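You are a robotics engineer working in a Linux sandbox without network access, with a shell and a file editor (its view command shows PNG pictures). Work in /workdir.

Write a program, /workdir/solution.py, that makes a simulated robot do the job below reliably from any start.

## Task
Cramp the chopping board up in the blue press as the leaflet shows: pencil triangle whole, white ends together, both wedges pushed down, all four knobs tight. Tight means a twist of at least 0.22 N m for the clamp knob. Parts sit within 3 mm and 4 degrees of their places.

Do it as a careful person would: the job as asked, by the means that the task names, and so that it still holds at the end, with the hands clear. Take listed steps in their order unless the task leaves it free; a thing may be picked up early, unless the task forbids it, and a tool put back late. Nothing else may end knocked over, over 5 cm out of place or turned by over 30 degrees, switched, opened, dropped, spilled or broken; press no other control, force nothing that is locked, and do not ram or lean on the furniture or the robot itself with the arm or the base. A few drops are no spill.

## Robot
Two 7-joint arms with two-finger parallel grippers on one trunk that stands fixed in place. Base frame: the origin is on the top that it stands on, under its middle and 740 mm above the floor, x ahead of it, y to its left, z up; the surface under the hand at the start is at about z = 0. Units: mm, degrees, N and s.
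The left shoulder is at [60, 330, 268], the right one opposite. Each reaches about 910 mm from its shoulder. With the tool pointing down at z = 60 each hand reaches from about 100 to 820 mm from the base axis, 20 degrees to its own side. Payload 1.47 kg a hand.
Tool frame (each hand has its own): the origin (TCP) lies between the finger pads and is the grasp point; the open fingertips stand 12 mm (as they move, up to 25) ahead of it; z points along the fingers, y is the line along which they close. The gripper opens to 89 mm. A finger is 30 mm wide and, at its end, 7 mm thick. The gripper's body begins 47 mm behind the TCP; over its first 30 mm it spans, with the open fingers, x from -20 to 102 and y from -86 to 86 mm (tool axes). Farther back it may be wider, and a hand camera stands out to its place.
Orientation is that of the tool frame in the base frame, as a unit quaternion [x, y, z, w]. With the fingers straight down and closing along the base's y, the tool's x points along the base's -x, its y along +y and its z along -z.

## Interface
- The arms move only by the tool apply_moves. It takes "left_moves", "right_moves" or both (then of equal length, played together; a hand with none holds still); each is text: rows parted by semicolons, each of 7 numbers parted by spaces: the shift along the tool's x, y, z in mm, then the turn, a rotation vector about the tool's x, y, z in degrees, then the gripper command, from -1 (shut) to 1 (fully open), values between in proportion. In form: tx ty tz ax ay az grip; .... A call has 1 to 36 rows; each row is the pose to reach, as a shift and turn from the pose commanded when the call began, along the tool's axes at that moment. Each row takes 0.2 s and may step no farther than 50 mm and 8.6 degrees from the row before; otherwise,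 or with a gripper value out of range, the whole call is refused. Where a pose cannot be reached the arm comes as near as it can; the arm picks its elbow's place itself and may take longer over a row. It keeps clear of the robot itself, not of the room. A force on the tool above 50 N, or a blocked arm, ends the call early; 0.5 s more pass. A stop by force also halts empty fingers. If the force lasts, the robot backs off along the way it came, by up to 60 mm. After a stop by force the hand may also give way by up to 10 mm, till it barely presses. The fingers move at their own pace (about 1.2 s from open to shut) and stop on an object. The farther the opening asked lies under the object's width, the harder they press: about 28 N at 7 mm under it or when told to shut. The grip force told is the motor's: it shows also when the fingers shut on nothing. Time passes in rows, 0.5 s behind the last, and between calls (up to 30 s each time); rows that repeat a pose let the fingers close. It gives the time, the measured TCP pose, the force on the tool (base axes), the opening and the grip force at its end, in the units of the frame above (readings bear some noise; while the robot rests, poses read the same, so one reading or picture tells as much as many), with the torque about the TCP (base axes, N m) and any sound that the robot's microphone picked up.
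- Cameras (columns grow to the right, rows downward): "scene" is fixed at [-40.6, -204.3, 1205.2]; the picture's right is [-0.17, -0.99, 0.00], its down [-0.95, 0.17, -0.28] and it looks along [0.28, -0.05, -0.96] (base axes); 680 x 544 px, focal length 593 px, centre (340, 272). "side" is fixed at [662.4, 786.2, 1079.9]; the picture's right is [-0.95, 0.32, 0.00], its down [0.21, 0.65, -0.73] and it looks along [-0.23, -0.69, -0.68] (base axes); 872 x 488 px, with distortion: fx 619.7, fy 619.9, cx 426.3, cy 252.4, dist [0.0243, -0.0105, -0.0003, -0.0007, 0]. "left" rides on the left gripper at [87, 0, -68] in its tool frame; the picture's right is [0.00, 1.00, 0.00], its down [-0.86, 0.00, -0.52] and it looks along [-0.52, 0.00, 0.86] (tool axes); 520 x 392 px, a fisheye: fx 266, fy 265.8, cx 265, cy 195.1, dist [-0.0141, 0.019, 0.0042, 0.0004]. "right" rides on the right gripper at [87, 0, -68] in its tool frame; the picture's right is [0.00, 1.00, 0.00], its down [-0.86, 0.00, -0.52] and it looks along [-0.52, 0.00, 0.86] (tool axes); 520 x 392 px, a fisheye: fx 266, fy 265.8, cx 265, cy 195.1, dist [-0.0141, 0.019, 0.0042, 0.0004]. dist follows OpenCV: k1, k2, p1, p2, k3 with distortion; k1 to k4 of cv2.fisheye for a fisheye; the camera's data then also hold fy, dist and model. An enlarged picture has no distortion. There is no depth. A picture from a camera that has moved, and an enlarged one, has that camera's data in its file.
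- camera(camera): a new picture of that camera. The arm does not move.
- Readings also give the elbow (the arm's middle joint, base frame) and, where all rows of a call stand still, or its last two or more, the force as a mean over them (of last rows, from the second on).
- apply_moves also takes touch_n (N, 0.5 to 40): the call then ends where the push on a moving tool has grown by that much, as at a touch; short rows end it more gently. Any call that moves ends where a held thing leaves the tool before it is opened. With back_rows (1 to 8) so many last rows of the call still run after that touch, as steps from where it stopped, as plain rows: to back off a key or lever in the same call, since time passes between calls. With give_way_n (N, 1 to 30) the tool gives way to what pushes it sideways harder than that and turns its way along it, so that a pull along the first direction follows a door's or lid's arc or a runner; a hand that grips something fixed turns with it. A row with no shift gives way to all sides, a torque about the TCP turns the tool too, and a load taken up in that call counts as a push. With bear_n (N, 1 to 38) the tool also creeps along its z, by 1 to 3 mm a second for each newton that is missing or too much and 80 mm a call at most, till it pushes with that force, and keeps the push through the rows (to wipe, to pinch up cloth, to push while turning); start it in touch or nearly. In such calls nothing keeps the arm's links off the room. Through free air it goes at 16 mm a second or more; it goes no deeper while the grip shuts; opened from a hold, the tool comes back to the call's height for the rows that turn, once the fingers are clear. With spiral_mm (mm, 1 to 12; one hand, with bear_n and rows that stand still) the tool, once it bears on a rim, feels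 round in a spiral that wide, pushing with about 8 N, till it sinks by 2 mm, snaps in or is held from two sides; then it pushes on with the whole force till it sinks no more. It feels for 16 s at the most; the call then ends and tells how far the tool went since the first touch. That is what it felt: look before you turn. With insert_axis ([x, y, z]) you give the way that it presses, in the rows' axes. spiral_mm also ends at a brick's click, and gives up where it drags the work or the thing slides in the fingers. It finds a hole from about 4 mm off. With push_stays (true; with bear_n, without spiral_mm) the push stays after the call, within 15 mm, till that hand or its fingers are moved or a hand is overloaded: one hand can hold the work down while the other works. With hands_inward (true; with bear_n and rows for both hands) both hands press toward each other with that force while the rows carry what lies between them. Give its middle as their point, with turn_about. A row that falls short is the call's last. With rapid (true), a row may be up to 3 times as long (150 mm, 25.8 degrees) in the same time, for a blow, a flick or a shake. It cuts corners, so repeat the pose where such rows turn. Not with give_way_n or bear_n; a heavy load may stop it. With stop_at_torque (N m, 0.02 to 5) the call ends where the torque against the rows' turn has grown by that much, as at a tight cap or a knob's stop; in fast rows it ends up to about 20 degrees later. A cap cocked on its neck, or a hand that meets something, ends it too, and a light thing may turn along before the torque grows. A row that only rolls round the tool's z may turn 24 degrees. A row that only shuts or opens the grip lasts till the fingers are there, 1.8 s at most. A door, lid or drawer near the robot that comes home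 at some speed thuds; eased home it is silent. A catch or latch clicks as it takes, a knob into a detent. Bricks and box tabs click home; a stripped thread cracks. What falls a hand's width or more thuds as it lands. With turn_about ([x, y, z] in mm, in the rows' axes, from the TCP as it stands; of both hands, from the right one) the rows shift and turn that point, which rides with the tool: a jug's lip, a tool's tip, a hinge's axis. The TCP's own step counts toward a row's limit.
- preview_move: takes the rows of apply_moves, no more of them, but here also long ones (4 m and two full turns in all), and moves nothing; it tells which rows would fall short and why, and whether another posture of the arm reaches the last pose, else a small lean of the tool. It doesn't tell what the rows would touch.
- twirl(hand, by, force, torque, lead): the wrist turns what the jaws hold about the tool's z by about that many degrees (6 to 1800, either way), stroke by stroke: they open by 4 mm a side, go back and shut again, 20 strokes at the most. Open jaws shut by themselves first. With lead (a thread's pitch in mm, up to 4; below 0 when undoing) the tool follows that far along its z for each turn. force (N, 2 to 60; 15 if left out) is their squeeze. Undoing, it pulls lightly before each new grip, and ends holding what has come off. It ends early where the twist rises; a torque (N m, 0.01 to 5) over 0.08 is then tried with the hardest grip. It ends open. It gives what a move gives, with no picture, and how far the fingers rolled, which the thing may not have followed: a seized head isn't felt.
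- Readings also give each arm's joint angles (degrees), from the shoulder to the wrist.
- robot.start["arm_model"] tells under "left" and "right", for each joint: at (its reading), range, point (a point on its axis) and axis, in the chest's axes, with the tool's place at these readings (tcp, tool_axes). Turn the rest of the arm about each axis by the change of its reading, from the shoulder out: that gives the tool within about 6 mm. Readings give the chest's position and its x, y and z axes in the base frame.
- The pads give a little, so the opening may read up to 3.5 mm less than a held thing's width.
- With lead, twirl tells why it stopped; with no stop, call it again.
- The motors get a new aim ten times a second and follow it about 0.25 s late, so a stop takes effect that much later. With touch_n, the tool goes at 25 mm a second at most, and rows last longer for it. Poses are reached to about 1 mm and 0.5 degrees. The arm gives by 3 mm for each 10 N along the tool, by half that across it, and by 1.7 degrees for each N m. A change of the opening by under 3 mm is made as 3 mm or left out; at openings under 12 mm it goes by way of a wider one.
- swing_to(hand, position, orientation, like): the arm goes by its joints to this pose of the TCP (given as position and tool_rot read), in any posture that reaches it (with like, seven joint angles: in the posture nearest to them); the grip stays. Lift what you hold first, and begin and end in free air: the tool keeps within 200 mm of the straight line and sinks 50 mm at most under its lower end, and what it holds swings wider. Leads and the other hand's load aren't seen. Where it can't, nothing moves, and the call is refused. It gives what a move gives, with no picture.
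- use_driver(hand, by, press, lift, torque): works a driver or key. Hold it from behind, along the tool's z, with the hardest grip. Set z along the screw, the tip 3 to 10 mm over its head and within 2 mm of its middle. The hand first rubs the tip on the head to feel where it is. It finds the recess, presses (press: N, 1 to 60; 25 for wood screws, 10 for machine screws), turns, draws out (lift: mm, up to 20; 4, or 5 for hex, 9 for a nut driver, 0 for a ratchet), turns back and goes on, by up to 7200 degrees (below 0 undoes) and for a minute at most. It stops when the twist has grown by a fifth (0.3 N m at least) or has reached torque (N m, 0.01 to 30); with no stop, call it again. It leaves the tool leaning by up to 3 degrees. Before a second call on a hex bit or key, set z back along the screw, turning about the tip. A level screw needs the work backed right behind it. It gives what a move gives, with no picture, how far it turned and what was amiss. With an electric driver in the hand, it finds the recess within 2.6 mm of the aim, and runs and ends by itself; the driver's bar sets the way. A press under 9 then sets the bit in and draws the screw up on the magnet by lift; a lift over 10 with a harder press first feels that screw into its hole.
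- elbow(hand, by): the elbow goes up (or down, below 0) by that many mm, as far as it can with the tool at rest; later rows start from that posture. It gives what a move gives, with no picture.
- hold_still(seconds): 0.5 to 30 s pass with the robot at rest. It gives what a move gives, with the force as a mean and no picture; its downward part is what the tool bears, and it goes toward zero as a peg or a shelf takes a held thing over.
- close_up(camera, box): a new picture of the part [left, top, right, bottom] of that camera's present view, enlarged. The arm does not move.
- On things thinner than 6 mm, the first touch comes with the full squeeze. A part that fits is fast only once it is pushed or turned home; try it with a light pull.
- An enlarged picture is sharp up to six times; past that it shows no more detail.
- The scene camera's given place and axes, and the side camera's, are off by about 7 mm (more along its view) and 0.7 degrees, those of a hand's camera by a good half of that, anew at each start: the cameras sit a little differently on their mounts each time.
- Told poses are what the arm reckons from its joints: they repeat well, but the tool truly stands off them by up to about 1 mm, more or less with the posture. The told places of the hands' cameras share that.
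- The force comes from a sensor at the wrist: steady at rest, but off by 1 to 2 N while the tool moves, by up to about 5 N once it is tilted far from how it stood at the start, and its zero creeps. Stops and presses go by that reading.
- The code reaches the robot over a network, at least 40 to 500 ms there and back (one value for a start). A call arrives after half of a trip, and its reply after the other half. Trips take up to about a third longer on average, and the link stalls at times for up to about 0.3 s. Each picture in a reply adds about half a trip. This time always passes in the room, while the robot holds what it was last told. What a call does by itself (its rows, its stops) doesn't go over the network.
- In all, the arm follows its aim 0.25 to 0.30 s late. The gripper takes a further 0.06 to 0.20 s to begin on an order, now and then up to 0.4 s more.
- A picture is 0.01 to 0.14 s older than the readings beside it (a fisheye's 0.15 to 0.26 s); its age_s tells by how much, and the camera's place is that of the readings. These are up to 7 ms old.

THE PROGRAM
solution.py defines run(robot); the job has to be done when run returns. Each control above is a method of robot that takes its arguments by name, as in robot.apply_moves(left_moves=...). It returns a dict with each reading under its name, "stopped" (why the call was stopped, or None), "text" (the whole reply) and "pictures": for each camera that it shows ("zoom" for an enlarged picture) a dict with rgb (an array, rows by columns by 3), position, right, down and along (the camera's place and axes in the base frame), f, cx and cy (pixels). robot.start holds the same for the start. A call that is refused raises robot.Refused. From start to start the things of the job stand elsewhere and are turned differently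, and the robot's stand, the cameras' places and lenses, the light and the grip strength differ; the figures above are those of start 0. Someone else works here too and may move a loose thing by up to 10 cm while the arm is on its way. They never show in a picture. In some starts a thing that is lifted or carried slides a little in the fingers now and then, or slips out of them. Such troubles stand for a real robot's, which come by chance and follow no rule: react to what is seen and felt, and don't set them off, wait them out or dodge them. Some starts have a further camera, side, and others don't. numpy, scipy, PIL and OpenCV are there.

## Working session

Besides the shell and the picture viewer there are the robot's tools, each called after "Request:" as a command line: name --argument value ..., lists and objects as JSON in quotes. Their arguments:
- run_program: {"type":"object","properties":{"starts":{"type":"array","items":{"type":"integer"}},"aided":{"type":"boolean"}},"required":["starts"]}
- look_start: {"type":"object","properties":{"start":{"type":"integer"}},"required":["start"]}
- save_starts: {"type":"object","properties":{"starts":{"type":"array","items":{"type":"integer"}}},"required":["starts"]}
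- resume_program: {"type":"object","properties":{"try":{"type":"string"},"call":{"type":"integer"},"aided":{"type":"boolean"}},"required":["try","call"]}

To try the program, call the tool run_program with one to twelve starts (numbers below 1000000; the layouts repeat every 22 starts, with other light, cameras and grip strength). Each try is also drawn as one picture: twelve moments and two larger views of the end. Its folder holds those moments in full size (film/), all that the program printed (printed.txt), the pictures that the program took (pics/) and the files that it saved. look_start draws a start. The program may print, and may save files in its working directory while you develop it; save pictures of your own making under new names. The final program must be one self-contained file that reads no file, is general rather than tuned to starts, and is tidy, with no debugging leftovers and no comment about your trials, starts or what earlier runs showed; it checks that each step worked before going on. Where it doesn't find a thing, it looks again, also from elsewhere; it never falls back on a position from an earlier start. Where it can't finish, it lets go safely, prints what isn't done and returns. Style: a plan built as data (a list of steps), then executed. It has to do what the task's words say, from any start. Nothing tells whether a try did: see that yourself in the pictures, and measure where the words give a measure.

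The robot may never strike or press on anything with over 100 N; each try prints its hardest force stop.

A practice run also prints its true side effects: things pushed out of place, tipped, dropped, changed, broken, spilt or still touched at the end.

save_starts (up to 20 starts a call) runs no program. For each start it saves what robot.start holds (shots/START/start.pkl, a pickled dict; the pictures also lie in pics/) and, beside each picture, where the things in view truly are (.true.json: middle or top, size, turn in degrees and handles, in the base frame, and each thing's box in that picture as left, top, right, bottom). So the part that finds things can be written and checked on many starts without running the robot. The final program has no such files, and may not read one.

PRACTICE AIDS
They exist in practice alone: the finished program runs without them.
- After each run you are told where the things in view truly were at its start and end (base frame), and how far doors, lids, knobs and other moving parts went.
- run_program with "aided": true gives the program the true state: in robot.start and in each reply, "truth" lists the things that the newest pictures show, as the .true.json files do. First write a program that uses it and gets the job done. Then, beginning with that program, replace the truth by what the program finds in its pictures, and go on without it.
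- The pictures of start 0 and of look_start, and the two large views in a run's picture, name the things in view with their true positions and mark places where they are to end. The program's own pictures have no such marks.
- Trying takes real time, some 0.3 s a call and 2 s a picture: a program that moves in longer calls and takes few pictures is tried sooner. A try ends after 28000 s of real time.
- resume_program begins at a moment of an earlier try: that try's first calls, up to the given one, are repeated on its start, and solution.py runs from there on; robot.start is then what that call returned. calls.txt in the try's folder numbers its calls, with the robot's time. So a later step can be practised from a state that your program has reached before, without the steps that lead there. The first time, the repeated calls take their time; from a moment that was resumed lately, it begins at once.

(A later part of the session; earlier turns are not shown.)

```bash
cd /workdir && cat src/e_job.py; cat dev/hooks.py
```

```text
# ---------------------------------------------------------------- grasping

Grasp = namedtuple("Grasp", "score tool opening width at")
Style = namedtuple("Style", "offset leeway depth turns")
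STYLES = {"stave": Style(20, 40, 13, (0,)), "strip": Style(10, 60, 12, (0, 180)), "bar": Style(0, 20, 14, (0, 180)),
          "wedge": Style(0, 0, 18, (0, 180)), "knob": Style(0, 3, 13, tuple(range(0, 360, 15)))}


def finger_room(tool, opening, things):
    hand = gripper(opening)
    points = moved(tool, hand.points)
    corners = [moved(inv(tool) @ thing.at, thing.shape.corners) for thing in things]
    return min([clearance(points, things, 8), 3 * points[:, 2].min()] + [hand.fingers.distance(c).min() for c in corners])


def best_grasp(arm, part, depth=None, pitch=0, any_way=False):
    """The grasp from above with the most room; with any_way also one that only serves to move the part."""
    style, size = STYLES[part.kind], part.shape.size
    depth, pitches = depth or style.depth, (0, -25, 25) if any_way else (pitch,)
    things = arm.bench.near(part.at, part.shape.radius + 150, part) + [arm.other_shoulder]
    extra = {"stave": (180,), "wedge": (90, 270)}.get(part.kind, ()) if any_way else ()
    offsets = np.unique(np.linspace(-1, 1, 9 if style.leeway > 5 else 3) * style.leeway)
    options = []
    for turn, offset, pitch, shallower in itertools.product(style.turns + extra, offsets, pitches, {0, depth - 5.5}):
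        width = size[0] if turn in extra and turn % 180 else size[1]
        tips = depth - shallower - 0.13 * abs(pitch) - size[2] / 2
        centred_tool = (level(part.at) @ flat(yaw=turn) @ DOWN @ pose((style.offset + offset, 0, tips), (0, pitch, 0))
                        @ pose((0, 0, -fingertip(width))))
        if arm.reaches(centred_tool) and arm.reaches(raised(centred_tool, CARRY_HEIGHT - centred_tool[2, 3])):
            cost = (0.8 * abs(offset) / max(style.leeway, 1) + 0.4 * shallower + 0.1 * abs(pitch) * any_way
                    + 0.002 * abs(arm.polar(centred_tool)[3]))
            for play, shift in ((10, 0), (6, 0), (6, 3), (6, -3), (3.5, 0), (4, 2), (4, -2), (2, 0)):
                options.append((min(play - abs(shift), 6) - cost, cost, turn, centred_tool @ flat(y=shift), play, width))
    best = None
    for bound, cost, turn, tool, play, width in sorted(options, key=lambda option: -option[0]):
        if best and bound <= best.score:
            break
        room = finger_room(tool, width + 2 * play, things)
        score = min(bound, room - 0.5 - cost)
        if room > 0.8 and (best is None or score > best.score):
            best = Grasp(score, tool, width + 2 * play, width, part.at @ flat(yaw=0 if turn in extra else turn))
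    return best


def pick_up(arm, part, grasp):
    arm.opening = grasp.opening
    arm.approach(grasp.tool)
    arm.grip(grasp.opening)
    if arm.feel(grasp.tool, 5, 5) and arm.tool[2, 3] > grasp.tool[2, 3] + 2.5:
        raise Trouble(f"a finger met something beside the {part.name}")
    arm.grip(0)
    if not -3.5 < arm.width - grasp.width < 1.3:
        arm.grip(grasp.opening)
        part.lose()
        raise Trouble(f"the fingers did not close on the {part.name} as they should")
    hold = inv(arm.tool) @ grasp.at
    hold[:3, :3], hold[1, 3] = (inv(grasp.tool) @ grasp.at)[:3, :3], 0
    arm.held, arm.hold, arm.held_width = part, hold, arm.width
    part.lose()
    arm.lift(12)


def set_down(arm, at):
    arm.approach(arm.carrying(at))
    arm.feel(arm.carrying(raised(at, -4)), 3, 2)
    part = arm.held
    arm.let_go(10)
    part.at = at
    arm.lift(40)


# ---------------------------------------------------------------- the job

SURVEY = {"left": [(520, -30), (340, -30), (340, 220), (520, 220)],
          "right": [(340, -780), (520, -780), (520, -530), (340, -560), (440, -280)]}
SURVEY_HEIGHT = 430.0
THREAD_PITCH = 1.25
TIGHT = 0.30


class Job:
    """The two arms at the bench, and the skills that the plan's steps use."""

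    def __init__(self, robot):
        self.bench = Bench()
        self.arms = {side: Arm(robot, side, self.bench) for side in ARM_BASES}
        self.arm, self.part = self.arms["right"], None

    @property
    def press(self):
        return self.bench.press.at

    def use(self, side):
        """That arm, with the other one out of its way."""
        for arm in self.arms.values():
            if arm.side != side:
                arm.park()
        return self.arms[side]

    # -- finding things

    def overview(self, arm, yaw=0):
        arm.opening, views = WIDE_OPEN, []
        for x, y in SURVEY[arm.side]:
            arm.travel(arm.viewpoint(x, y, SURVEY_HEIGHT, yaw, 25))
            views.append(arm.look())
        return views

    def survey(self):
        bench = self.bench
        views = {}
        for side, arm in self.arms.items():
            views[side] = self.overview(self.use(side))
            arm.eye.learn_tint(views[side])
        all_views = views["left"] + views["right"]
        bench.find_press(all_views)
        bench.find_leaflet(all_views)
        for side, over in (("left", (50, 130, 200)), ("right", (30, 0, 190))):
            arm = self.use(side)
            radius, bearing, height = arm.polar(bench.press.at @ flat(*over))[:3]
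            for twist in (-120, 0, 120):
                arm.travel(arm.from_polar(radius, bearing, height, twist, 0, 0))
                views[side].append(arm.look())
            bench.press.at, fit = calibrate(arm.eye, views[side], bench.press.at)
            if fit.support < 0.7:
                raise Trouble(f"the {side} camera does not see the press well")
        bench.find_leaflet(all_views)
        bench.find_rack(all_views)
        bench.find_parts(bench.parts, all_views, WHOLE_AREA)
        bench.mark_border()

    def nearest_arm(self, point):
        return self.use("right" if norm(point[:2] - ARM_BASES["right"]) < 700 else "left")

    def search(self, part):
        """Looks for a part that is not where it was: close by first, then over the whole bench."""
        bench = self.bench
        if part.last_seen is not None:
            arm, area, views = self.nearest_arm(part.last_seen), around(part.last_seen, 150 + part.shape.radius), []
            for yaw in (0, 90):
                views.append(arm.look_at(part.last_seen, yaw, 330))
                bench.find_parts([part], views, area)
                if part.at is not None:
                    return
        for side in self.arms:
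            bench.find_parts(bench.parts, self.overview(self.use(side), 20), WHOLE_AREA)
            if part.at is not None:
                return
        raise Trouble(f"the {part.name} is not to be found")

    def locate(self, arm, part, yaw):
        """Takes a close look at the part and its neighbours; tells whether it is still there."""
        before = part.at
        self.bench.refresh(arm.look_at(part.at[:3, 3], yaw, max(230, 0.95 * part.shape.size[0])))
        return part.at is not None and norm(part.at[:3, 3] - before[:3, 3]) < 15

    # -- fetching parts

    def choose(self, name, grasping):
        """The step's part: the loose one of that name that is easiest to take."""
        def trouble(part):
            if part.at is None:
                return 1e6
            grasp = best_grasp(self.arm, part, **grasping)
            return norm(part.at[:2, 3] - self.arm.base) + (3000 if grasp is None else 200 * max(3 - grasp.score, 0))
        if self.part is None:
            self.part = min((part for part in self.bench.parts if part.name == name and part.place is None), key=trouble)
        return self.part

    def fetch(self, name, **grasping):
        """Takes a part up in the right hand; one that it can't take is first moved to a better place."""
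        part, arm = self.choose(name, grasping), self.arm
        if abs(arm.joints[2]) > 70:
            arm.park()
        for _ in range(6):
            if part.at is None:
                self.search(part)
            mover, grasp = arm, best_grasp(arm, part, **grasping)
            if grasp is None:
                grasps = [(other, best_grasp(other, part, any_way=True)) for other in self.arms.values()]
                mover, grasp = max(grasps, key=lambda pair: pair[1].score if pair[1] else -99)
            if grasp is None:
                mover = self.nearest_arm(part.at[:3, 3])
            self.use(mover.side)
            if not self.locate(mover, part, yaw_of(grasp.tool if grasp else part.at)):
                continue
            grasp = best_grasp(arm, part, **grasping) if mover is arm else None
            if grasp:
                pick_up(arm, part, grasp)
                return part
            grasp = best_grasp(mover, part, any_way=True)
            if grasp:
                pick_up(mover, part, grasp)
                self.put_aside(mover, **grasping)
        raise Trouble(f"the {part.name} can't be taken hold of")

    def put_aside(self, arm, **grasping):
        """Puts the held part on a free place where the right hand can get at it."""
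        part = arm.held
        for room in (35, 18):
            for at in self.bench.free_places(part, room):
                tool = arm.carrying(at)
                if arm.reaches(tool) and arm.reaches(raised(tool, 140)) and arm.room(raised(tool, 12), 10) >= 10:
                    grasp = best_grasp(self.arm, Thing(part.name, part.kind, part.shape, at), **grasping)
                    if grasp and grasp.score > 4.5 and self.arm.reaches(raised(grasp.tool, 170)):
                        return set_down(arm, at)
        raise Trouble(f"there is no free place for the {part.name}")

    def recover(self):
        """After trouble, gets both hands empty and clear of the work."""
        for arm in self.arms.values():
            if arm.tool[2, 3] < CARRY_HEIGHT + 25:
                arm.lift(CARRY_HEIGHT + 30 - arm.tool[2, 3])
            if arm.held:
                self.put_aside(arm)

    # -- checking

    def in_press(self, at):
        return inv(self.press) @ at

    def inspect(self, part, place):
        """Looks at a part in the press; returns how it lies in the frame of its place."""
        at = self.press @ place
        view = self.arm.look_at(at[:3, 3], yaw_of(at) + 90, max(260, 0.8 * part.shape.size[0]))
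        blockers = self.bench.near(at, part.shape.radius, part)
        fits = [settle(part.shape, at @ flat(y=y), [view], (4, 3, 2, 1.5), blockers) for y in (0, -4, -9)]
        part.at, fit = max(fits, key=lambda found: found[1].support)
        if fit.support < 0.6:
            part.lose()
            raise Trouble(f"the {part.name} is not seen at its place")
        return inv(at) @ part.at

    def done(self, part, place):
        part.place, part.at, self.part = place, self.press @ place, None

    # -- strips and staves

    def lower_onto_rails(self, place, gap, floor):
        """Lays the held part down that far from its place; the fingertips stay above the floor height."""
        arm, part = self.arm, self.arm.held
        back = 4 if part.kind == "stave" else 0
        arm.travel(arm.carrying(self.press @ flat(-back, -gap, 70) @ place))
        arm.check_hold()
        drop = floor - (arm.carrying(place) @ pose((0, 0, fingertip(arm.width))))[2, 3]

        def over(x, y, z):
            return arm.carrying(self.press @ flat(x, y, max(z, drop)) @ place)
        arm.move(over(-back, -max(gap, 4), 27))
        if arm.feel(over(-back, -max(gap, 4), 4), 3) and arm.held_at()[2, 3] > place[2, 3] + max(drop, 4) + 2:
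            raise Trouble(f"the {part.name} met something above the rails")
        if back and not arm.feel(over(7, -gap, 4), 3, 1):
            raise Trouble(f"the {part.name} did not reach the back fence")
        arm.feel(over(self.in_press(arm.held_at())[0, 3] - 1 if back else 0, -gap, -3), 3, 1.5)
        arm.let_go(3.5)
        arm.lift(45)

    def shove(self, part, place, gap, x):
        """Pushes the part toward the side fence with one fingertip, from that gap to its place."""
        arm, face = self.arm, place[1, 3] - part.shape.size[1] / 2
        start, depth = face - gap - 2.5, place[2, 3] + part.shape.size[2] / 2 - 5
        arm.opening = 80
        finger = turned(x=12) @ DOWN @ pose((0, -arm.opening / 2, -fingertip(arm.opening)))

        def tip_at(y, z):
            return self.press @ flat(x, y, z) @ finger
        arm.travel(tip_at(start, 100), 0)
        arm.move(tip_at(start, 66))
        arm.grip(arm.opening)
        if arm.feel(tip_at(start, depth), 4) and (arm.tool @ inv(finger))[2, 3] > depth + 2:
            raise Trouble(f"the finger did not get behind the {part.name}")
        arm.feel(tip_at(face + 5, depth), 5, 2)
        reached = self.in_press(arm.tool @ inv(finger))[1, 3]
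        part.at = self.press @ flat(y=reached - face) @ place
        arm.follow([tip_at(reached - 2, depth + up) for up in (2, 20, 45)])
        return face - reached

    def lay(self, name, y, depth, gap, floor=0, shoves=(0,)):
        part = self.fetch(name, depth=depth)
        place = flat(0, y, RAIL_TOP + part.shape.size[2] / 2)
        self.lower_onto_rails(place, gap, floor)
        for _ in range(2):
            for x in shoves:
                self.shove(part, place, max(gap, 10), x)
            off = self.inspect(part, place)
            if abs(off[0, 3]) < 2.5 and abs(off[1, 3]) < 2.2 and abs(yaw_of(off)) < 1.5:
                return self.done(part, place)
        raise Trouble(f"the {part.name} does not lie at its place")

    # -- wedges

    def push_down(self, wedge, place):
        """Presses on the wedge with shut fingers; returns how far it then stands above its place."""
        arm, top = self.arm, self.press @ place @ flat(z=30)
        tool = level(top) @ DOWN @ pose((0, 0, -fingertip(0)))
        arm.opening = 0
        arm.travel(raised(tool, 45))
        arm.grip(0)
        if not arm.feel(raised(tool, -6), 3):
            wedge.lose()
            raise Trouble("the wedge is not felt at its place")
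        arm.bear(32, 3)
        arm.lift(16)
        arm.feel(raised(tool, -8), 2, 1.5)
        height = arm.tool[2, 3] - tool[2, 3]
        arm.lift(30)
        return height

    def wedge(self, x):
        arm, part = self.arm, self.fetch("wedge")
        place = flat(x, -134, 21, -90) @ turned(y=np.degrees(np.arctan(5 / 60))) @ flat(z=30)

        def over(height, y=0):
            return arm.carrying(self.press @ flat(y=y) @ place @ flat(z=height))
        arm.travel(over(55))
        arm.check_hold()
        for y in (0, -1.5, 1.5, -3, 3):
            arm.move(over(35, y))
            arm.feel(over(-2, y), 5, 2)
            if arm.held_at()[2, 3] < place[2, 3] + 22:
                break
        else:
            raise Trouble("the wedge does not enter the gap")
        arm.bear(12, 1.6)
        arm.let_go(10)
        arm.lift(40)
        if self.push_down(part, place) > 3:
            raise Trouble("the wedge does not go down")
        self.done(part, place)

    def seat_wedges(self):
        for wedge in [part for part in self.bench.parts if part.kind == "wedge"]:
            if self.push_down(wedge, wedge.place) > 3:
                raise Trouble("a wedge does not go down")

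    # -- bars

    def bar(self, x, pitch):
        arm, part = self.arm, self.fetch("bar", pitch=pitch)
        place = flat(x, 0, (BOARD_TOP + BAR_TOP) / 2, -90)

        def over(height, dx=0, dy=0):
            return arm.carrying(self.press @ flat(dx, dy, height) @ place)
        arm.travel(over(65))
        for dx, dy in ((0, 0), (0, 2), (0, -2), (1.5, 0), (-1.5, 0), (0, 4), (0, -4)):
            arm.move(over(42, dx, dy))
            arm.feel(over(-4, dx, dy), 5, 2.5)
            if arm.held_at()[2, 3] < place[2, 3] + 3:
                break
        else:
            raise Trouble("the bar does not go over the studs")
        arm.let_go(10)
        arm.lift(50)
        if norm(self.inspect(part, place)[:2, 3]) > 4:
            raise Trouble("the bar does not lie at its place")
        self.done(part, place)

    # -- knobs

    def on_stud(self, arm, x, y, bottom):
        """Tool poses that hold a knob on that stud, as a function of the twist, and how far the twist may go."""
        tool = self.press @ flat(x, y, bottom + 30 - STYLES["knob"].depth + fingertip(35))
        radius, bearing, height = arm.polar(tool)[:3]

        def twisted(twist):
            return arm.from_polar(radius, bearing, height, twist, 0, 0)
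        hand = gripper(45).points
        limit = next(limit for limit in range(150, 0, -10) if all(
            clearance(moved(twisted(twist), hand), COLUMNS + [self.bench.leaflet], 12) >= 12
            for twist in range(-limit, limit + 1, 10)))
        return twisted, limit

    def start_knob(self, x, y):
        arm, part = self.arm, self.fetch("knob")
        twisted, limit = self.on_stud(arm, x, y, STUD_TOP)

        def over(height, twist, shift=(0, 0)):
            knob = self.press @ flat(x + shift[0], y + shift[1], STUD_TOP + 15 + height)
            return arm.carrying(flat(*knob[:3, 3], yaw_of(twisted(twist))))
        arm.travel(over(25, limit))
        arm.check_hold()
        for shift in ((0, 0), (1.5, 0), (-1.5, 0), (0, 1.5), (0, -1.5)):
            arm.travel(over(8, limit, shift))
            if not arm.feel(over(-9, limit, shift), 3, 1.5):
                raise Trouble("the knob does not meet the stud")
            arm.bear(4)
            height = arm.held_at()[2, 3] - STUD_TOP - 15
            arm.follow([over(height, twist, shift) for twist in np.linspace(limit, -limit, 40)[1:]], 0, bear_n=4)
            height = arm.tool[2, 3]
            if arm.feel(raised(arm.tool, 6), 7, 1):
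                break
        else:
            raise Trouble("the knob does not take to the thread")
        arm.let_go(10)
        self.done(part, flat(x, y, BAR_TOP + 15))
        part.height = STUD_TOP - 2.5 - THREAD_PITCH * limit / 180
        self.run_down(arm, part, 1.3)
        arm.lift(40)

    def run_down(self, arm, knob, short):
        """Turns the knob on in strokes until it is that far above the bar, or until it meets something."""
        x, y = knob.place[:2, 3]
        for _ in range(12):
            twisted, limit = self.on_stud(arm, x, y, knob.height)
            angle = min(2 * limit, 360 * (knob.height - BAR_TOP - short) / THREAD_PITCH)
            if angle < 20:
                return False
            self.regrip(arm, twisted, limit)
            met = arm.roll(angle, 24 if short > 0 else 9, stop_at_torque=0.08)
            knob.height -= THREAD_PITCH * (limit - arm.polar(arm.tool)[3]) / 360
            if met:
                return True
            arm.grip(45)
        return False

    @staticmethod
    def regrip(arm, twisted, limit):
        arm.opening = 45
        if norm(arm.tool[:3, 3] - twisted(0)[:3, 3]) > 6:
            arm.travel(raised(twisted(limit), 25))
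            arm.grip(45)
        else:
            arm.roll(arm.polar(arm.tool)[3] - limit, 24)
            arm.move(raised(twisted(limit), 3))
        if arm.feel(twisted(limit), 5) and arm.tool[2, 3] > twisted(0)[2, 3] + 3:
            raise Trouble("a finger met the knob's top")
        arm.grip(0)
        if abs(arm.width - 34.5) > 2.5:
            raise Trouble("the knob is not felt on its stud")

    def tighten(self, x, y):
        arm = self.use("right")
        knob = next(part for part in self.bench.parts
                    if part.kind == "knob" and np.allclose(part.place[:2, 3], (x, y)))
        if not self.run_down(arm, knob, -3):
            raise Trouble("the knob does not meet the bar")
        for _ in range(60):
            if abs(arm.moment[2]) > TIGHT:
                break
            if arm.polar(arm.tool)[3] < -self.on_stud(arm, x, y, knob.height)[1]:
                arm.grip(45)
                self.regrip(arm, *self.on_stud(arm, x, y, knob.height))
            arm.roll(4, 2)
        arm.grip(45)
        arm.lift(40)

    def withdraw(self):
        for arm in self.arms.values():
            arm.opening = WIDE_OPEN
            arm.park()


# ---------------------------------------------------------------- the plan

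Step = namedtuple("Step", "what skill details")
STUDS = [(x, y) for x in (STUD_X, -STUD_X) for y in (STUD_Y, -STUD_Y)]
PLAN = [
    Step("survey the bench", Job.survey, {}),
    Step("lay a strip at the side fence", Job.lay, dict(name="strip", y=134, depth=12, gap=16.5)),
    *[Step(f"lay stave {k + 1}", Job.lay, dict(name=f"stave {k + 1}", y=STAVE_PLACES[k], depth=13, gap=16.5))
      for k in range(5)],
    Step("lay stave 6", Job.lay, dict(name="stave 6", y=STAVE_PLACES[5], depth=9, gap=10.5, floor=45.5)),
    Step("lay the second strip", Job.lay, dict(name="strip", y=-122, depth=6.5, gap=1, floor=51, shoves=(76, -76))),
    Step("drive the back wedge", Job.wedge, dict(x=34)),
    Step("drive the front wedge", Job.wedge, dict(x=-34)),
    Step("push both wedges down", Job.seat_wedges, {}),
    Step("put on the back bar", Job.bar, dict(x=STUD_X, pitch=0)),
    Step("put on the front bar", Job.bar, dict(x=-STUD_X, pitch=25)),
    *[Step("screw on a knob", Job.start_knob, dict(x=x, y=y)) for x, y in STUDS],
    *[Step("tighten a knob", Job.tighten, dict(x=x, y=y)) for x, y in STUDS + STUDS],
    Step("take the hands away", Job.withdraw, {}),
]
ATTEMPTS = 3


def attempt(action):
    """Runs the action; tells whether it went through."""
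    try:
        action()
        return True
    except Trouble as trouble:
        print(trouble)
        return False


def run(robot):
    job = Job(robot)
    for number, step in enumerate(PLAN):
        for _ in range(ATTEMPTS):
            if attempt(lambda: step.skill(job, **step.details)):
                break
            attempt(job.recover)
        else:
            attempt(job.withdraw)
            print("Not done:", "; ".join(step.what for step in PLAN[number:]))
            return
    print("The board is cramped up.")


# ================= dev hooks
import time as _time, functools as _ft, traceback as _tb, pickle as _pk
np.set_printoptions(precision=1, suppress=True, linewidth=200)
_S = dict(calls=0, pics=0, t=0, depth=0, job=None)
def _p(at):
    return 'None' if at is None else f"({at[0,3]:.1f},{at[1,3]:.1f},{at[2,3]:.1f} y{yaw_of(at):.1f} t{min(tilt_of(at),180-tilt_of(at)):.1f})"
def _s(v):
    if isinstance(v, np.ndarray) and v.shape == (4, 4): return _p(v)
    if isinstance(v, Thing): return v.name + _p(v.at)
    if isinstance(v, Arm): return v.side
    if isinstance(v, Grasp): return f"G[{v.score:.1f} {_p(v.tool)} o{v.opening:.0f}]"
    if isinstance(v, Fit): return f"Fit[s{v.support:.2f} seen{v.seen:.2f} {np.round(v.values,1)}]"
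    if isinstance(v, (float, np.floating)): return f"{v:.2f}"
    if isinstance(v, (Job, Bench, View, Eye, Shape)) or callable(v): return ''
    if isinstance(v, (list, tuple)): return '[' + ','.join(_s(x) for x in v[:5]).strip(',') + ']'
    return str(v)
def _trace(owner, name, after=None, enter=False):
    f = getattr(owner, name, None) if owner else globals().get(name)
    if f is None: return
    static = owner and isinstance(owner.__dict__.get(name), staticmethod)
    @_ft.wraps(f)
    def g(*a, **k):
        head = name + '(' + ' '.join(x for x in [_s(v) for v in a] + [f'{n}={_s(v)}' for n, v in k.items()] if x) + ')'
        if enter: print(f"#{_S['calls']} t{_S['t']:.0f} >> {head}")
        r = f(*a, **k)
        if not enter or r is not None: print(f"#{_S['calls']}   {head} -> {_s(r)} {after(*a) if after else ''}")
        return r
    if owner: setattr(owner, name, staticmethod(g) if static else g)
    else: globals()[name] = g
def _st(a, *_):
    s = f"| {_p(a.tool)} f{a.force} m{np.round(a.moment*100).astype(int)} w{a.width}"
    if a.held is not None: s += ' part' + _p(inv(a.bench.press.at) @ a.tool @ a.hold)
    return s + (' STOP:' + a.stopped[:90] if a.stopped and 'as was asked' not in a.stopped else '')
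for _n in ('feel', 'bear', 'roll', 'grip'): _trace(Arm, _n, _st)
_trace(Arm, 'travel', lambda a, g, *_: f"err{a.tool[:3,3]-g[:3,3]} q{a.joints.round()}")
_trace(Arm, 'look', lambda a: f"pic{_S['pics']}")
_trace(Arm, 'check_hold', lambda a: 'hold' + _p(a.hold) + str(turn_of(DOWN @ a.hold).round(1)))
for _n in ('fetch', 'search', 'put_aside', 'recover', 'lower_onto_rails', 'shove', 'push_down', 'run_down'): _trace(Job, _n, enter=True)
_trace(Job, 'locate', lambda j, a, p, *_: _s(p)); _trace(Job, 'inspect')
for _n in ('pick_up', 'set_down'): _trace(None, _n, enter=True)
_trace(None, 'calibrate')
_trace(Thing, 'lose')
_align = align
def align(*a, **k):
    r = _align(*a, **k)
    import sys
    who = sys._getframe(1).f_code.co_name, sys._getframe(2).f_code.co_name
    if who[0] == 'refit' and who[1] == 'check_hold' or 'inspect' in who: print('      ', who[1], _s(r))
    return r
class _Robot:
    def __init__(s, r): s.r = r; s.start = r.start; s.Refused = r.Refused
    def __getattr__(s, n):
        def f(*a, **k):
            _S['calls'] += 1
            r = getattr(s.r, n)(*a, **k)
            _S['t'] = r.get('time', _S['t']) or _S['t']; _S['pics'] += len(r.get('pictures') or {})
            if n in ('elbow', 'swing_to'): print('   ', n, k, r.get(k['hand'] + '_joint angles'))
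            return r
        return f
def _wrapstep(st):
    def skill(job, **k):
        _S['job'] = job
        print(f"#{_S['calls']} t{_S['t']:.0f} ===== {st.what} {k} real{_time.time()-_S['t0']:.0f}")
        st.skill(job, **k)
        if st.skill.__name__ == 'survey':
            for t in job.bench.things(): print('   ', _s(t), end='')
            print('\n    missing', [p.name for p in job.bench.parts if p.at is None])
    return Step(st.what, skill, st.details)
PLAN = [_wrapstep(st) for st in PLAN]
_attempt = attempt
def attempt(action):
    def act():
        try: action()
        except Trouble: print('!!TROUBLE', end=' '); raise
    return _attempt(act)
_run = run
def run(robot):
    _S['t0'] = _time.time()
    try: _run(_Robot(robot))
    except Exception: print('!!CRASH', _tb.format_exc())
    print(f"END calls {_S['calls']} pics {_S['pics']} t{_S['t']} real{_time.time()-_S['t0']:.0f}")
    print('\n' * 3000)
```

```bash
cd /workdir && cat src/b_see.py src/c_bench.py
```

```text
# ---------------------------------------------------------------- seeing

class Eye:
    """What is known of one hand's camera: how it sits on its mount, and how it shows the bench's colour."""

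    def __init__(self):
        self.mount, self.calibrated, self.tint = np.eye(4), False, None

    def learn_tint(self, views):
        grid = np.stack(np.meshgrid(np.arange(120, 700, 8), np.arange(-850, 350, 8), 0), -1).reshape(-1, 3)
        tints = np.concatenate([view.sample(view.tint, grid[view.shows(grid)]) for view in views])
        self.tint = np.median(tints, axis=0)
        for reach in (0.1, 0.06, 0.04):
            self.tint = tints[norm(tints - self.tint, axis=1) < reach].mean(0)


class View:
    """One picture of a hand's fisheye camera."""

    def __init__(self, picture, eye, tool, opening):
        self.eye, self.tool = eye, tool
        self.rgb = picture["rgb"].astype(np.float32)
        self.focal = np.array([picture["f"], picture.get("fy", picture["f"])])
        self.centre = np.array([picture["cx"], picture["cy"]]) - 0.5
        self.bend = np.r_[np.array(picture["dist"], float)[3::-1], 1.0]
        u, _, v = np.linalg.svd(np.array([picture["right"], picture["down"], picture["along"]], float).T)
        self.told = pose(picture["position"])
        self.told[:3, :3] = u @ v
        self.smooth = cv2.GaussianBlur(self.rgb, (0, 0), 0.6)
        logs = np.log(cv2.GaussianBlur(self.rgb, (0, 0), 1.0) + 4)
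        self.light, self.tint = logs.mean(2), logs[..., :2] - logs[..., 1:]
        self.free = self.free_of_hand(opening)
        self.colours = {}

    @property
    def at(self):
        return self.told @ self.eye.mount

    def lens(self, points):
        """The pixels of points that are given in the camera's frame."""
        off = norm(points[..., :2], axis=-1) + 1e-9
        angle = np.arctan2(off, points[..., 2]).clip(0, 1.5)
        return points[..., :2] * (angle * np.polyval(self.bend, angle ** 2) / off)[..., None] * self.focal + self.centre

    def pixels(self, points):
        return self.lens(moved(inv(self.at), points))

    def free_of_hand(self, opening):
        rows, columns = self.light.shape
        y, x = np.mgrid[:rows, :columns]
        free = (np.hypot(x - self.centre[0], y - self.centre[1]) < 1.08 * self.focal[0]) & (y < 0.885 * rows)
        free &= (x > 2) & (x < columns - 3) & (y > 2)
        hand = np.zeros((rows, columns), np.uint8)
        for prism in gripper(opening).fingers.prisms:
            hull = cv2.convexHull(np.int32(self.pixels(moved(self.tool, prism.reshape(-1, 3)))))
            cv2.fillConvexPoly(hand, hull, 1)
        hand[int(0.83 * rows):, :columns // 2 - 40] = hand[int(0.83 * rows):, columns // 2 + 40:] = 1
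        margin = 9 if self.eye.calibrated else 29
        return np.float32(free & (cv2.dilate(hand, np.ones((margin, margin), np.uint8)) == 0))

    @staticmethod
    def read(image, pixels):
        """The image's values at any array of pixels."""
        spots = np.float32(pixels).reshape(-1, 2)
        padded = np.vstack([spots, np.zeros((1000 - len(spots) % 1000, 2), np.float32)]).reshape(-1, 1000, 2)
        values = cv2.remap(image, padded, None, cv2.INTER_LINEAR)
        return values.reshape(-1, *image.shape[2:])[:len(spots)].reshape(pixels.shape[:-1] + image.shape[2:])

    def sample(self, image, points):
        return self.read(image, self.pixels(points))

    def shows(self, points):
        return self.sample(self.free, points) > 0.99

    def colour(self, kind):
        """For each pixel, from 0 to 1, how much it looks like that kind of thing."""
        if not self.colours:
            red, yellow = np.moveaxis(self.tint - self.eye.tint.astype(np.float32), 2, 0)
            bench = np.float32((np.hypot(red, yellow) < 0.07) & (self.free > 0))
            weight = bench
            for _ in range(3):
                total, count = (cv2.resize(cv2.GaussianBlur(cv2.resize(image, None, fx=0.125, fy=0.125,
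                                                                       interpolation=cv2.INTER_AREA), (0, 0), 5),
                                           self.light.shape[::-1]) for image in (self.light * weight, weight))
                usual = np.percentile(self.light[bench > 0] if bench.any() else self.light, 40)
                light = self.light - (total + 0.01 * usual) / (count + 0.01)
                weight = np.float32(bench * (np.abs(light + 0.1) < 0.25))
            grey = ramp(np.hypot(red + 0.25, yellow + 0.18), 0.14, 0.07)
            brass = ramp(yellow - np.abs(red), 0.25, 0.4)
            self.colours = {
                "press": ramp(-red, 0.22, 0.33) * ramp(-yellow, 0.08, 0.2) * (1 - 0.7 * grey),
                "leaflet": ramp(np.hypot(red + 0.23, yellow + 0.1), 0.2, 0.13) * ramp(light, 0.15, 0.35),
                "rack": ramp(light, -0.15, -0.45),
                "strip": ramp(-red, 0.22, 0.4) * ramp(yellow, -0.12, 0.0),
                "wedge": ramp(red, 0.25, 0.42),
                "bar": ramp(red + 0.6 * yellow, 0.06, 0.14) * ramp(red, 0.36, 0.26) * ramp(red, 0, 0.06)
                       * ramp(light, 0.35, 0.2),
                "knob": np.maximum(grey * ramp(light, 0.3, 0.1), brass),
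                "brass": brass,
                "stave": ramp(light, 0.15, 0.33) * ramp(np.abs(red + 0.05), 0.33, 0.26),
            }
        return np.float32(self.colours[kind])


def outline(shape, view, at, blockers):
    """Short pieces of the shape's edges that the view shows.

    Returns their middles and directions in the shape's frame, their weights, which side should be
    the brighter one, and the share of the outline that lies in the picture.
    """
    to_camera = inv(view.at) @ at
    eye = inv(to_camera)[:3, 3]
    first, last, normal_a, normal_b = shape.edges.transpose(1, 0, 2)
    sight = unit(eye - (first + last) / 2)
    facing_a, facing_b = (normal_a * sight).sum(1), (normal_b * sight).sum(1)
    crease = (facing_a > 0) & (facing_b > 0) & ((normal_a * normal_b).sum(1) < 0.6)
    used = np.flatnonzero(crease | ((facing_a > 0) != (facing_b > 0)))
    lengths = norm(view.lens(moved(to_camera, first[used])) - view.lens(moved(to_camera, last[used])), axis=1)
    counts = np.clip(np.round(lengths / 7), 1, 60).astype(int)
    edge = np.repeat(used, counts)
    share = np.concatenate([(np.arange(count) + 0.5) / count for count in counts])[:, None]
    middles, directions = first[edge] + share * (last - first)[edge], unit(last - first)[edge]
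    up_a, up_b = normal_a[edge] @ at[2, :3], normal_b[edge] @ at[2, :3]
    underside = np.minimum(up_a, up_b) < -0.7
    weights = np.where(underside, 0.25, 1.0) * np.repeat(np.minimum(lengths / counts / 7, 1), counts)
    brighter = np.where((up_a > up_b)[:, None], -normal_b[edge], -normal_a[edge])
    brighter *= (crease[edge] & (np.abs(up_a - up_b) > 0.6))[:, None]
    open_to_eye = ~shape.hides(middles, eye)
    points = moved(at, middles)
    shown = open_to_eye & view.shows(points)
    for blocker in blockers:
        to_blocker = inv(blocker.at)
        shown &= ~blocker.shape.hides(moved(to_blocker, points), moved(to_blocker, view.at[:3, 3]))
    seen = weights[shown].sum() / max(weights[open_to_eye].sum(), 1e-6)
    return middles[shown], directions[shown], weights[shown], brighter[shown], seen


def find_edges(view, to_camera, pieces, span):
    """Looks across each piece for the picture's edge; returns its pixel, the way across and its contrast."""
    middles, directions, _, brighter, _ = pieces
    pixels = view.lens(moved(to_camera, middles))
    along = unit(view.lens(moved(to_camera, middles + 0.3 * directions)) - pixels)
    across = along[:, ::-1] * (1, -1)
    side = np.sign(((view.lens(moved(to_camera, middles + 0.3 * brighter)) - pixels) * across).sum(1))
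    steps = np.arange(-2 * span - 1.5, 2 * span + 1.51, 0.5)
    line = pixels[:, None] + steps[:, None] * across[:, None]
    profile = np.mean([view.read(view.smooth, line + k * along[:, None]) for k in (-2, -0.7, 0.7, 2)], axis=0)
    change, steps = profile[:, 3:] - profile[:, :-3], steps[:-3] + 0.75
    contrast = norm(change, axis=2) / (norm(profile, axis=2).mean(1, keepdims=True) + 20)
    contrast *= np.where(side[:, None] * change.sum(2) < 0, 0.3, 1)
    peaks = (contrast[:, 1:-1] >= contrast[:, :-2]) & (contrast[:, 1:-1] >= contrast[:, 2:])
    best = 1 + np.argmax(peaks * contrast[:, 1:-1] * np.exp(-0.5 * (steps[1:-1] / span) ** 2), axis=1)
    before, peak, after = (contrast[np.arange(len(best)), best + k] for k in (-1, 0, 1))
    fine = np.clip(0.25 * (after - before) / (np.abs(2 * peak - before - after) + 1e-9), -0.25, 0.25)
    return pixels + (steps[best] + fine)[:, None] * across, across, peak * peaks.any(1)


Fit = namedtuple("Fit", "values support seen")


def align(shape, views, placing, spreads, spans, blockers=()):
    """Fits a shape's edges to the views.

    placing(values, view) gives the shape's pose for that view; spreads tell how far each value may be off.
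    """
    values, spreads = np.zeros(len(spreads)), np.array(spreads, float)
    support = seen = 0.0
    for span in spans:
        marks = []
        for view in views:
            at = placing(values, view)
            pieces = outline(shape, view, at, blockers)
            seen = max(seen, pieces[4])
            if len(pieces[0]) > 2:
                marks.append((view, inv(view.at), pieces[0], pieces[2], *find_edges(view, inv(view.at) @ at, pieces, span)))
        if not marks:
            return Fit(values, 0.0, 0.0)

        def misses(trial):
            return np.concatenate([((view.lens(moved(to_camera @ placing(trial, view), middles)) - found) * across).sum(1)
                                   for view, to_camera, middles, _, found, across, _ in marks])
        weights, contrast = (np.concatenate([mark[k] for mark in marks]) for k in (3, 6))
        miss = misses(values)
        slopes = np.array([(misses(values + 0.01 * step) - miss) / 0.01 for step in np.eye(len(values))]).T
        change = np.zeros(len(values))
        for scale in (span, 0.6 * span, 0.4 * span, 0.3 * span, 0.3 * span):
            trust = weights * contrast ** 2 / (contrast ** 2 + 0.04 ** 2) / (1 + ((miss + slopes @ change) / scale) ** 2)
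            change = -np.linalg.solve(slopes.T @ (slopes * trust[:, None]) + np.diag(spreads ** -2),
                                      slopes.T @ (trust * miss) + values / spreads ** 2)
        values = values + change
        support = np.average(ramp(np.abs(miss + slopes @ change), 1.6, 0.6) * ramp(contrast, 0.015, 0.05), weights=weights)
    return Fit(values, support, seen)


def likeness(kind, shape, at, views, blockers=()):
    """From -1 to 1: how much more the shape's place looks like that kind than its surroundings do."""
    scores, weights = [], []
    points, normals = moved(at, shape.skin), shape.skin_normals @ at[:3, :3].T
    inner = moved(at, shape.skin * (1 - 5 / shape.size))
    for view in views:
        eye = view.at[:3, 3]
        facing = (unit(eye - points) * normals).sum(1).clip(0) * (normals[:, 2] > (0.5 if kind in ("stave", "bar") else -1))
        weight = facing * view.shows(inner)
        for blocker in blockers:
            weight = weight * ~blocker.shape.hides(moved(inv(blocker.at), points), moved(inv(blocker.at), eye))
        if weight.sum() > 0.25 * facing.sum():
            body = np.zeros(view.light.shape, np.uint8)
            for prism in (shape.prisms if len(shape.prisms) > 1 else
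                          [shape.skin[np.abs(shape.skin[:, 0] - x) < 30] for x in np.arange(-180, 181, 45)]):
                if prism.size:
                    cv2.fillConvexPoly(body, cv2.convexHull(np.int32(view.pixels(moved(at, prism.reshape(-1, 3))) + 0.5)), 1)
            ring = cv2.dilate(body, np.ones((11, 11), np.uint8)) > cv2.dilate(body, np.ones((3, 3), np.uint8))
            colour = view.colour(kind)
            around = np.average(colour[ring], weights=view.free[ring] + 1e-6) if ring.any() else 0
            scores.append(np.average(view.sample(colour, inner), weights=weight) - around)
            weights.append(weight.sum() / norm(eye - at[:3, 3]) ** 2)
    return np.average(scores, weights=weights) if scores else None


CELL = 2.5


def plan_view(kind, views, area, height, blockers=()):
    """The kind's colour as seen from straight above, on a level at that height, and how well each cell is seen."""
    x, y = np.meshgrid(np.arange(*area[0], CELL), np.arange(*area[1], CELL), indexing="ij")
    points = np.stack([x, y, np.full(x.shape, height)], -1)
    total, count = np.zeros(x.shape, np.float32), np.zeros(x.shape, np.float32)
    for view in views:
        eye, pixels = view.at[:3, 3], view.pixels(points)
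        weight = view.read(view.free, pixels) * ((eye[2] - height) / norm(points - eye, axis=-1)) ** 8
        for blocker in blockers:
            weight *= ~blocker.shape.hides(moved(inv(blocker.at), points.reshape(-1, 3)),
                                           moved(inv(blocker.at), eye)).reshape(x.shape)
        total += weight * view.read(view.colour(kind), pixels)
        count += weight
    return total / (count + 0.003)


def spot(image, area, patches, yaws, most, apart):
    """The best places of a pattern in a plan view, as (score, x, y, yaw).

    The pattern is a list of patches (x range, y range, weight); a patch counts with its mean.
    """
    reach = int(max(np.hypot(np.abs(xs).max(), np.abs(ys).max()) for xs, ys, _ in patches) / CELL) + 2
    i, j = np.mgrid[-reach:reach + 1, -reach:reach + 1] * CELL
    scores = []
    for yaw in np.radians(yaws):
        x, y = i * np.cos(yaw) + j * np.sin(yaw), j * np.cos(yaw) - i * np.sin(yaw)
        pattern = np.zeros(x.shape, np.float32)
        for xs, ys, weight in patches:
            inside = np.prod([ramp(v - low, -2, 2) * ramp(high - v, -2, 2) for v, (low, high) in ((x, xs), (y, ys))], axis=0)
            pattern += weight * inside / inside.sum()
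        scores.append(cv2.filter2D(image, -1, pattern, borderType=cv2.BORDER_CONSTANT))
    best, yaw_index = np.max(scores, axis=0), np.argmax(scores, axis=0)
    i, j = np.indices(best.shape) * CELL
    found = []
    for _ in range(most):
        peak = np.unravel_index(best.argmax(), best.shape)
        yaw = yaws[yaw_index[peak]]
        found.append((best[peak], area[0][0] + i[peak], area[1][0] + j[peak], yaw))
        c, s, di, dj = np.cos(np.radians(yaw)), np.sin(np.radians(yaw)), i - i[peak], j - j[peak]
        best = np.where((np.abs(di * c + dj * s) < apart[0]) & (np.abs(dj * c - di * s) < apart[1]), -9, best)
    return found


def rectangle(length, width):
    """The pattern of a rectangle that stands out from what is around it."""
    a, b = length / 2, width / 2
    ends = min(0.25, 0.1 + 0.15 * width / length)
    return [((-a, a), (-b, b), 1.0),
            ((-a, a), (b + 2, b + 10), ends - 0.5), ((-a, a), (-b - 10, -b - 2), ends - 0.5),
            ((a + 2, a + 10), (-b, b), -ends), ((-a - 10, -a - 2), (-b, b), -ends)]


def settle(shape, at, views, spans=(5, 3, 2, 1.5), blockers=(), free=False):
    """Refines a pose by its edges: on its level, or freely. Returns the pose and the fit."""
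    def placing(values, _):
        shift, turn = (values[:3], values[3:]) if free else ((*values[:2], 0), (0, 0, values[2]))
        return pose(at[:3, 3] + shift, turn) @ pose(-at[:3, 3]) @ at
    turn = 300 / max(shape.radius, 20)
    fit = align(shape, views, placing, (10, 10, 10, turn, turn, turn) if free else (10, 10, turn), spans, blockers)
    return placing(fit.values, None), fit


def pencil_match(at, views):
    """How well the marks on a stave's top agree with each stave of the board, as it lies and turned end for end."""
    x, y = np.meshgrid(np.arange(-80, 80.1, 1.5), np.arange(-12, 12.1, 1.5), indexing="ij")
    points = moved(at, np.stack([x, y, np.full(x.shape, 10.0)], -1))
    ends = [moved(at, [(side * along, across, 10) for along in (102, 104, 106) for across in (-8, 0, 8)]) for side in (-1, 1)]
    total, count, whiteness = np.zeros(x.shape), np.full(x.shape, 1e-20), np.zeros((2, 2))
    for view in views:
        weight = norm(view.at[:3, 3] - at[:3, 3]) ** -6
        light, shown = np.float32(np.log(view.sample(view.smooth, points).mean(-1) + 4)), view.shows(points)
        paper = cv2.blur(cv2.dilate(light * shown, np.ones((9, 9), np.uint8)), (5, 5))
        total += weight * shown * (paper - light).clip(0, 1)
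        count += weight * shown
        for k, end in enumerate(ends):
            if view.shows(end).all():
                whiteness[k] += weight * np.array([-view.sample(view.tint, end).sum(-1).mean() + view.eye.tint.sum(), 1])
    shown = count > 1e-19
    dark = (total / count)[shown]
    white = ramp(whiteness[:, 0] / (whiteness[:, 1] + 1e-25), 0.1, 0.3) - 0.5 * (whiteness[:, 1] > 0)
    scores = np.zeros((len(STAVES), 2))
    for (k, place), (way, sign) in itertools.product(enumerate(STAVE_PLACES), enumerate((1, -1))):
        spots, nearest = np.stack([sign * x, sign * y + place], -1)[shown], np.inf
        for a, b in zip(PENCIL_TRIANGLE, np.roll(PENCIL_TRIANGLE, 1, axis=0)):
            share = ((spots - a) @ (b - a) / ((b - a) @ (b - a))).clip(0, 1)
            nearest = np.minimum(nearest, norm(spots - a - share[:, None] * (b - a), axis=1))
        line = np.exp(-0.5 * (nearest / 2.5) ** 2)
        if len(dark) > 50:
            scores[k, way] = unit(dark - dark.mean()) @ unit(line - line.mean()) + 0.2 * sign * (white[0] - white[1])
    return scores


def calibrate(eye, views, press, blockers=()):
    """Finds how the camera sits on its mount from views of the press; returns the press's pose and the fit."""
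    def mount_of(values):
        return pose(values[3:6], values[6:])

    def press_of(values):
        return flat(press[0, 3] + values[0], press[1, 3] + values[1], 0, yaw_of(press) + values[2])

    def placing(values, view):
        return view.at @ inv(view.told @ mount_of(values)) @ press_of(values)
    fit = align(PRESS, views, placing, (10, 10, 2, 4, 4, 6, 0.5, 0.5, 0.5), (7, 5, 4, 3, 2, 1.5, 1.5), blockers)
    eye.mount, eye.calibrated = mount_of(fit.values), True
    return press_of(fit.values), fit


# ---------------------------------------------------------------- the bench

WHOLE_AREA = ((0, 800), (-1000, 450))
GOOD_FIT = 0.52
ODD_RESTS = {"stave": [turned(x=180), turned(x=90)], "strip": [turned(x=90)], "bar": [turned(x=90)],
             "wedge": [turned(y=94.8), turned(y=90) @ turned(z=90), turned(x=180)],
             "knob": [turned(y=90), turned(y=72), turned(x=180)]}


def around(point, reach):
    return tuple((value - reach, value + reach) for value in point[:2])


class Bench:
    """Where the press, the leaflet, the rack and the parts are, as far as they have been seen."""

    def __init__(self):
        self.press = Thing("press", "press", PRESS)
        self.leaflet = Thing("leaflet", "leaflet", LEAFLET)
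        self.rack = Thing("rack", "rack", RACK)
        self.staves = [Thing(f"stave {k + 1}", "stave", shape) for k, shape in enumerate(STAVES)]
        self.parts = self.staves + [
            Thing(kind, kind, shape) for kind, shape, count in
            (("strip", STRIP, 2), ("wedge", WEDGE, 2), ("bar", BAR, 2), ("knob", KNOB, 4)) for _ in range(count)]
        self.border = None

    def things(self, without=None):
        return [thing for thing in [self.press, self.leaflet, self.rack] + COLUMNS + self.parts
                if thing.at is not None and thing is not without]

    def near(self, at, reach, without=None):
        return [thing for thing in self.things(without)
                if norm(thing.at[:2, 3] - at[:2, 3]) < reach + thing.shape.radius]

    def find_press(self, views):
        image = plan_view("press", views, WHOLE_AREA, 20)
        score, x, y, yaw = spot(image, WHOLE_AREA, rectangle(*PRESS.size[:2]), np.arange(-90, 90, 2), 1, (99, 99))[0]
        if score < 0.5:
            raise Trouble("the press is not in sight")
        self.press.at, _ = settle(PRESS, flat(x, y, 0, yaw) @ flat(-7.5), views, (9, 7, 5, 3, 2))

    def find_leaflet(self, views):
        foot = [((3, 25), (-205, 205), 1.0), ((-25, -3), (-205, 205), -0.6),
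                ((-5, 8), (220, 240), -0.2), ((-5, 8), (-240, -220), -0.2)]
        image = plan_view("leaflet", views, WHOLE_AREA, 0, [self.press])
        score, x, y, yaw = spot(image, WHOLE_AREA, foot, np.arange(-60, 61, 2), 1, (99, 99))[0]
        if score < 0.3:
            raise Trouble("the leaflet is not in sight")
        self.leaflet.at, _ = settle(SHEET, flat(x, y, 0, yaw), views, (9, 7, 5, 3, 2))

    def find_rack(self, views):
        slots = [((-24, 24), (side * 17.5, side * 27.5), 0.5) for side in (-1, 1)]
        teeth = [((-24, 24), (-15, 15), -0.5), ((-24, 24), (30, 41), -0.25), ((-24, 24), (-41, -30), -0.25)]
        pattern = [(xs, sorted(ys), weight) for xs, ys, weight in slots + teeth]
        image = plan_view("rack", views, WHOLE_AREA, 28, [self.press, self.leaflet])
        best = GOOD_FIT
        for score, x, y, yaw in spot(image, WHOLE_AREA, pattern, np.arange(0, 180, 10), 4, (30, 30)):
            at, fit = settle(RACK, flat(x, y, 0, yaw), views, (3, 2, 1.5))
            if score > 0.3 and fit.support > best:
                best, self.rack.at = fit.support, at

    def judge(self, part, at, views, spans=(5, 3, 2, 1.5), free=False):
        """Fits the part near that pose; returns a score, the pose, and the share of it that is in sight."""
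        blockers = self.near(at, part.shape.radius + 120, part)
        at, fit = settle(part.shape, at, views, spans, blockers, free)
        like = likeness(part.kind, part.shape, at, views, blockers)
        return fit.support * ramp(like or 0, 0, 0.8), at, fit.seen

    def fits_in(self, part, at):
        core = moved(at, 0.5 * part.shape.points)
        return clearance(core, self.near(at, part.shape.radius, part), 1) > 0

    def recognise(self, staves, at, views):
        """Tells by its pencil marks which of the staves lies there, and which way round."""
        at, _ = settle(STAVES[2], at, views, (5, 3))
        scores = pencil_match(at, views)
        k, way = np.unravel_index(scores.argmax(), scores.shape)
        stave = self.staves[k] if scores.max() > 0.65 and self.staves[k] in staves else None
        return stave, at @ flat(yaw=180 * way)

    def sightings(self, parts, views, area, rest, floor, free=False):
        """Places where one of these parts of a kind may be, resting so on that level, as (score, part, pose)."""
        first = parts[0]
        corners = moved(rest, first.shape.corners)
        length, width, height = np.ptp(corners, axis=0)
        resting = raised(rest, floor - corners[:, 2].min())
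        upright, long = tilt_of(rest) < 1, length > 100
        width = 40 if len(parts) > 1 and first.kind == "stave" else width + 2
        image = plan_view(first.kind, views, area, floor + (0.9 if long else 0.75) * height, [self.press, self.leaflet])
        peaks = spot(image, area, rectangle(max(length, 28), width), np.arange(0, 180, 3 if long else 30),
                     2 + sum(part.kind == first.kind for part in self.parts), (max(0.6 * length, 33), max(0.8 * width, 20)))
        turns = (0,) if long or (first.kind == "knob" and upright) else range(0, 180 if upright else 360, 45)
        found = []
        for (score, x, y, yaw), turn in itertools.product(peaks, turns):
            part, at = first, flat(x, y, 0, yaw + turn) @ resting
            if score < 0.25 or not self.fits_in(part, at):
                continue
            if first.kind == "stave" and upright:
                part, at = self.recognise(parts, at, views)
            if part:
                score, at, seen = self.judge(part, at, views, (7, 5, 3, 2, 1.5), free)
                found.append((score * ramp(seen, 0.2, 0.6), part, at))
        return found

    def take_in(self, sightings, parts):
        for score, part, at in sorted(sightings, key=lambda sighting: -sighting[0]):
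            missing = [other for other in parts if other.at is None and other.shape is part.shape]
            if score > GOOD_FIT and missing and self.fits_in(missing[0], at):
                missing[0].at = at

    def find_parts(self, parts, views, area):
        """Looks for those of the parts that are missing, standing on the bench as usual."""
        for kind in dict.fromkeys(part.kind for part in parts):
            missing = [part for part in parts if part.kind == kind and part.at is None]
            if missing:
                self.take_in(self.sightings(missing, views, area, np.eye(4), 0), missing)

    def refresh(self, view):
        """Follows the loose parts that this view shows well; one that is gone is sought nearby."""
        gone = []
        for part in self.parts:
            if part.at is not None and part.place is None and norm(part.at[:3, 3] - view.at[:3, 3]) < 400:
                score, at, seen = self.judge(part, part.at, [view])
                if seen > 0.75 and score > GOOD_FIT:
                    part.at = at
                elif seen > 0.6 and score < 0.8 * GOOD_FIT:
                    gone.append(part)
        for part in gone:
            part.lose()
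        for part in gone:
            self.find_parts([part], [view], around(part.last_seen, 130 + part.shape.radius))

    def mark_border(self):
        """Notes the part of the bench that the things take up: anywhere in it a part can be put down."""
        corners = [moved(thing.at, thing.shape.corners)[:, :2] for thing in self.parts + [self.press] if thing.at is not None]
        self.border = cv2.convexHull(np.float32(np.concatenate(corners)))

    def free_places(self, part, room):
        """Poses of the part on the bench with that much room around it, the nearest first."""
        points = np.stack(np.meshgrid(np.arange(*WHOLE_AREA[0], 25), np.arange(*WHOLE_AREA[1], 25)), -1).reshape(-1, 2)
        start = part.last_seen if part.at is None else part.at[:3, 3]
        for x, y in points[np.argsort(norm(points - start[:2], axis=1))]:
            if cv2.pointPolygonTest(self.border, (float(x), float(y)), True) > 25:
                for yaw in range(0, 360, 45):
                    at = flat(x, y, -part.shape.corners[:, 2].min(), yaw)
                    inside = all(cv2.pointPolygonTest(self.border, (float(a), float(b)), False) > 0
                                 for a, b, _ in moved(at, part.shape.corners))
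                    if inside and clearance(moved(at, part.shape.points), self.things(part), room) >= room:
                        yield at
```

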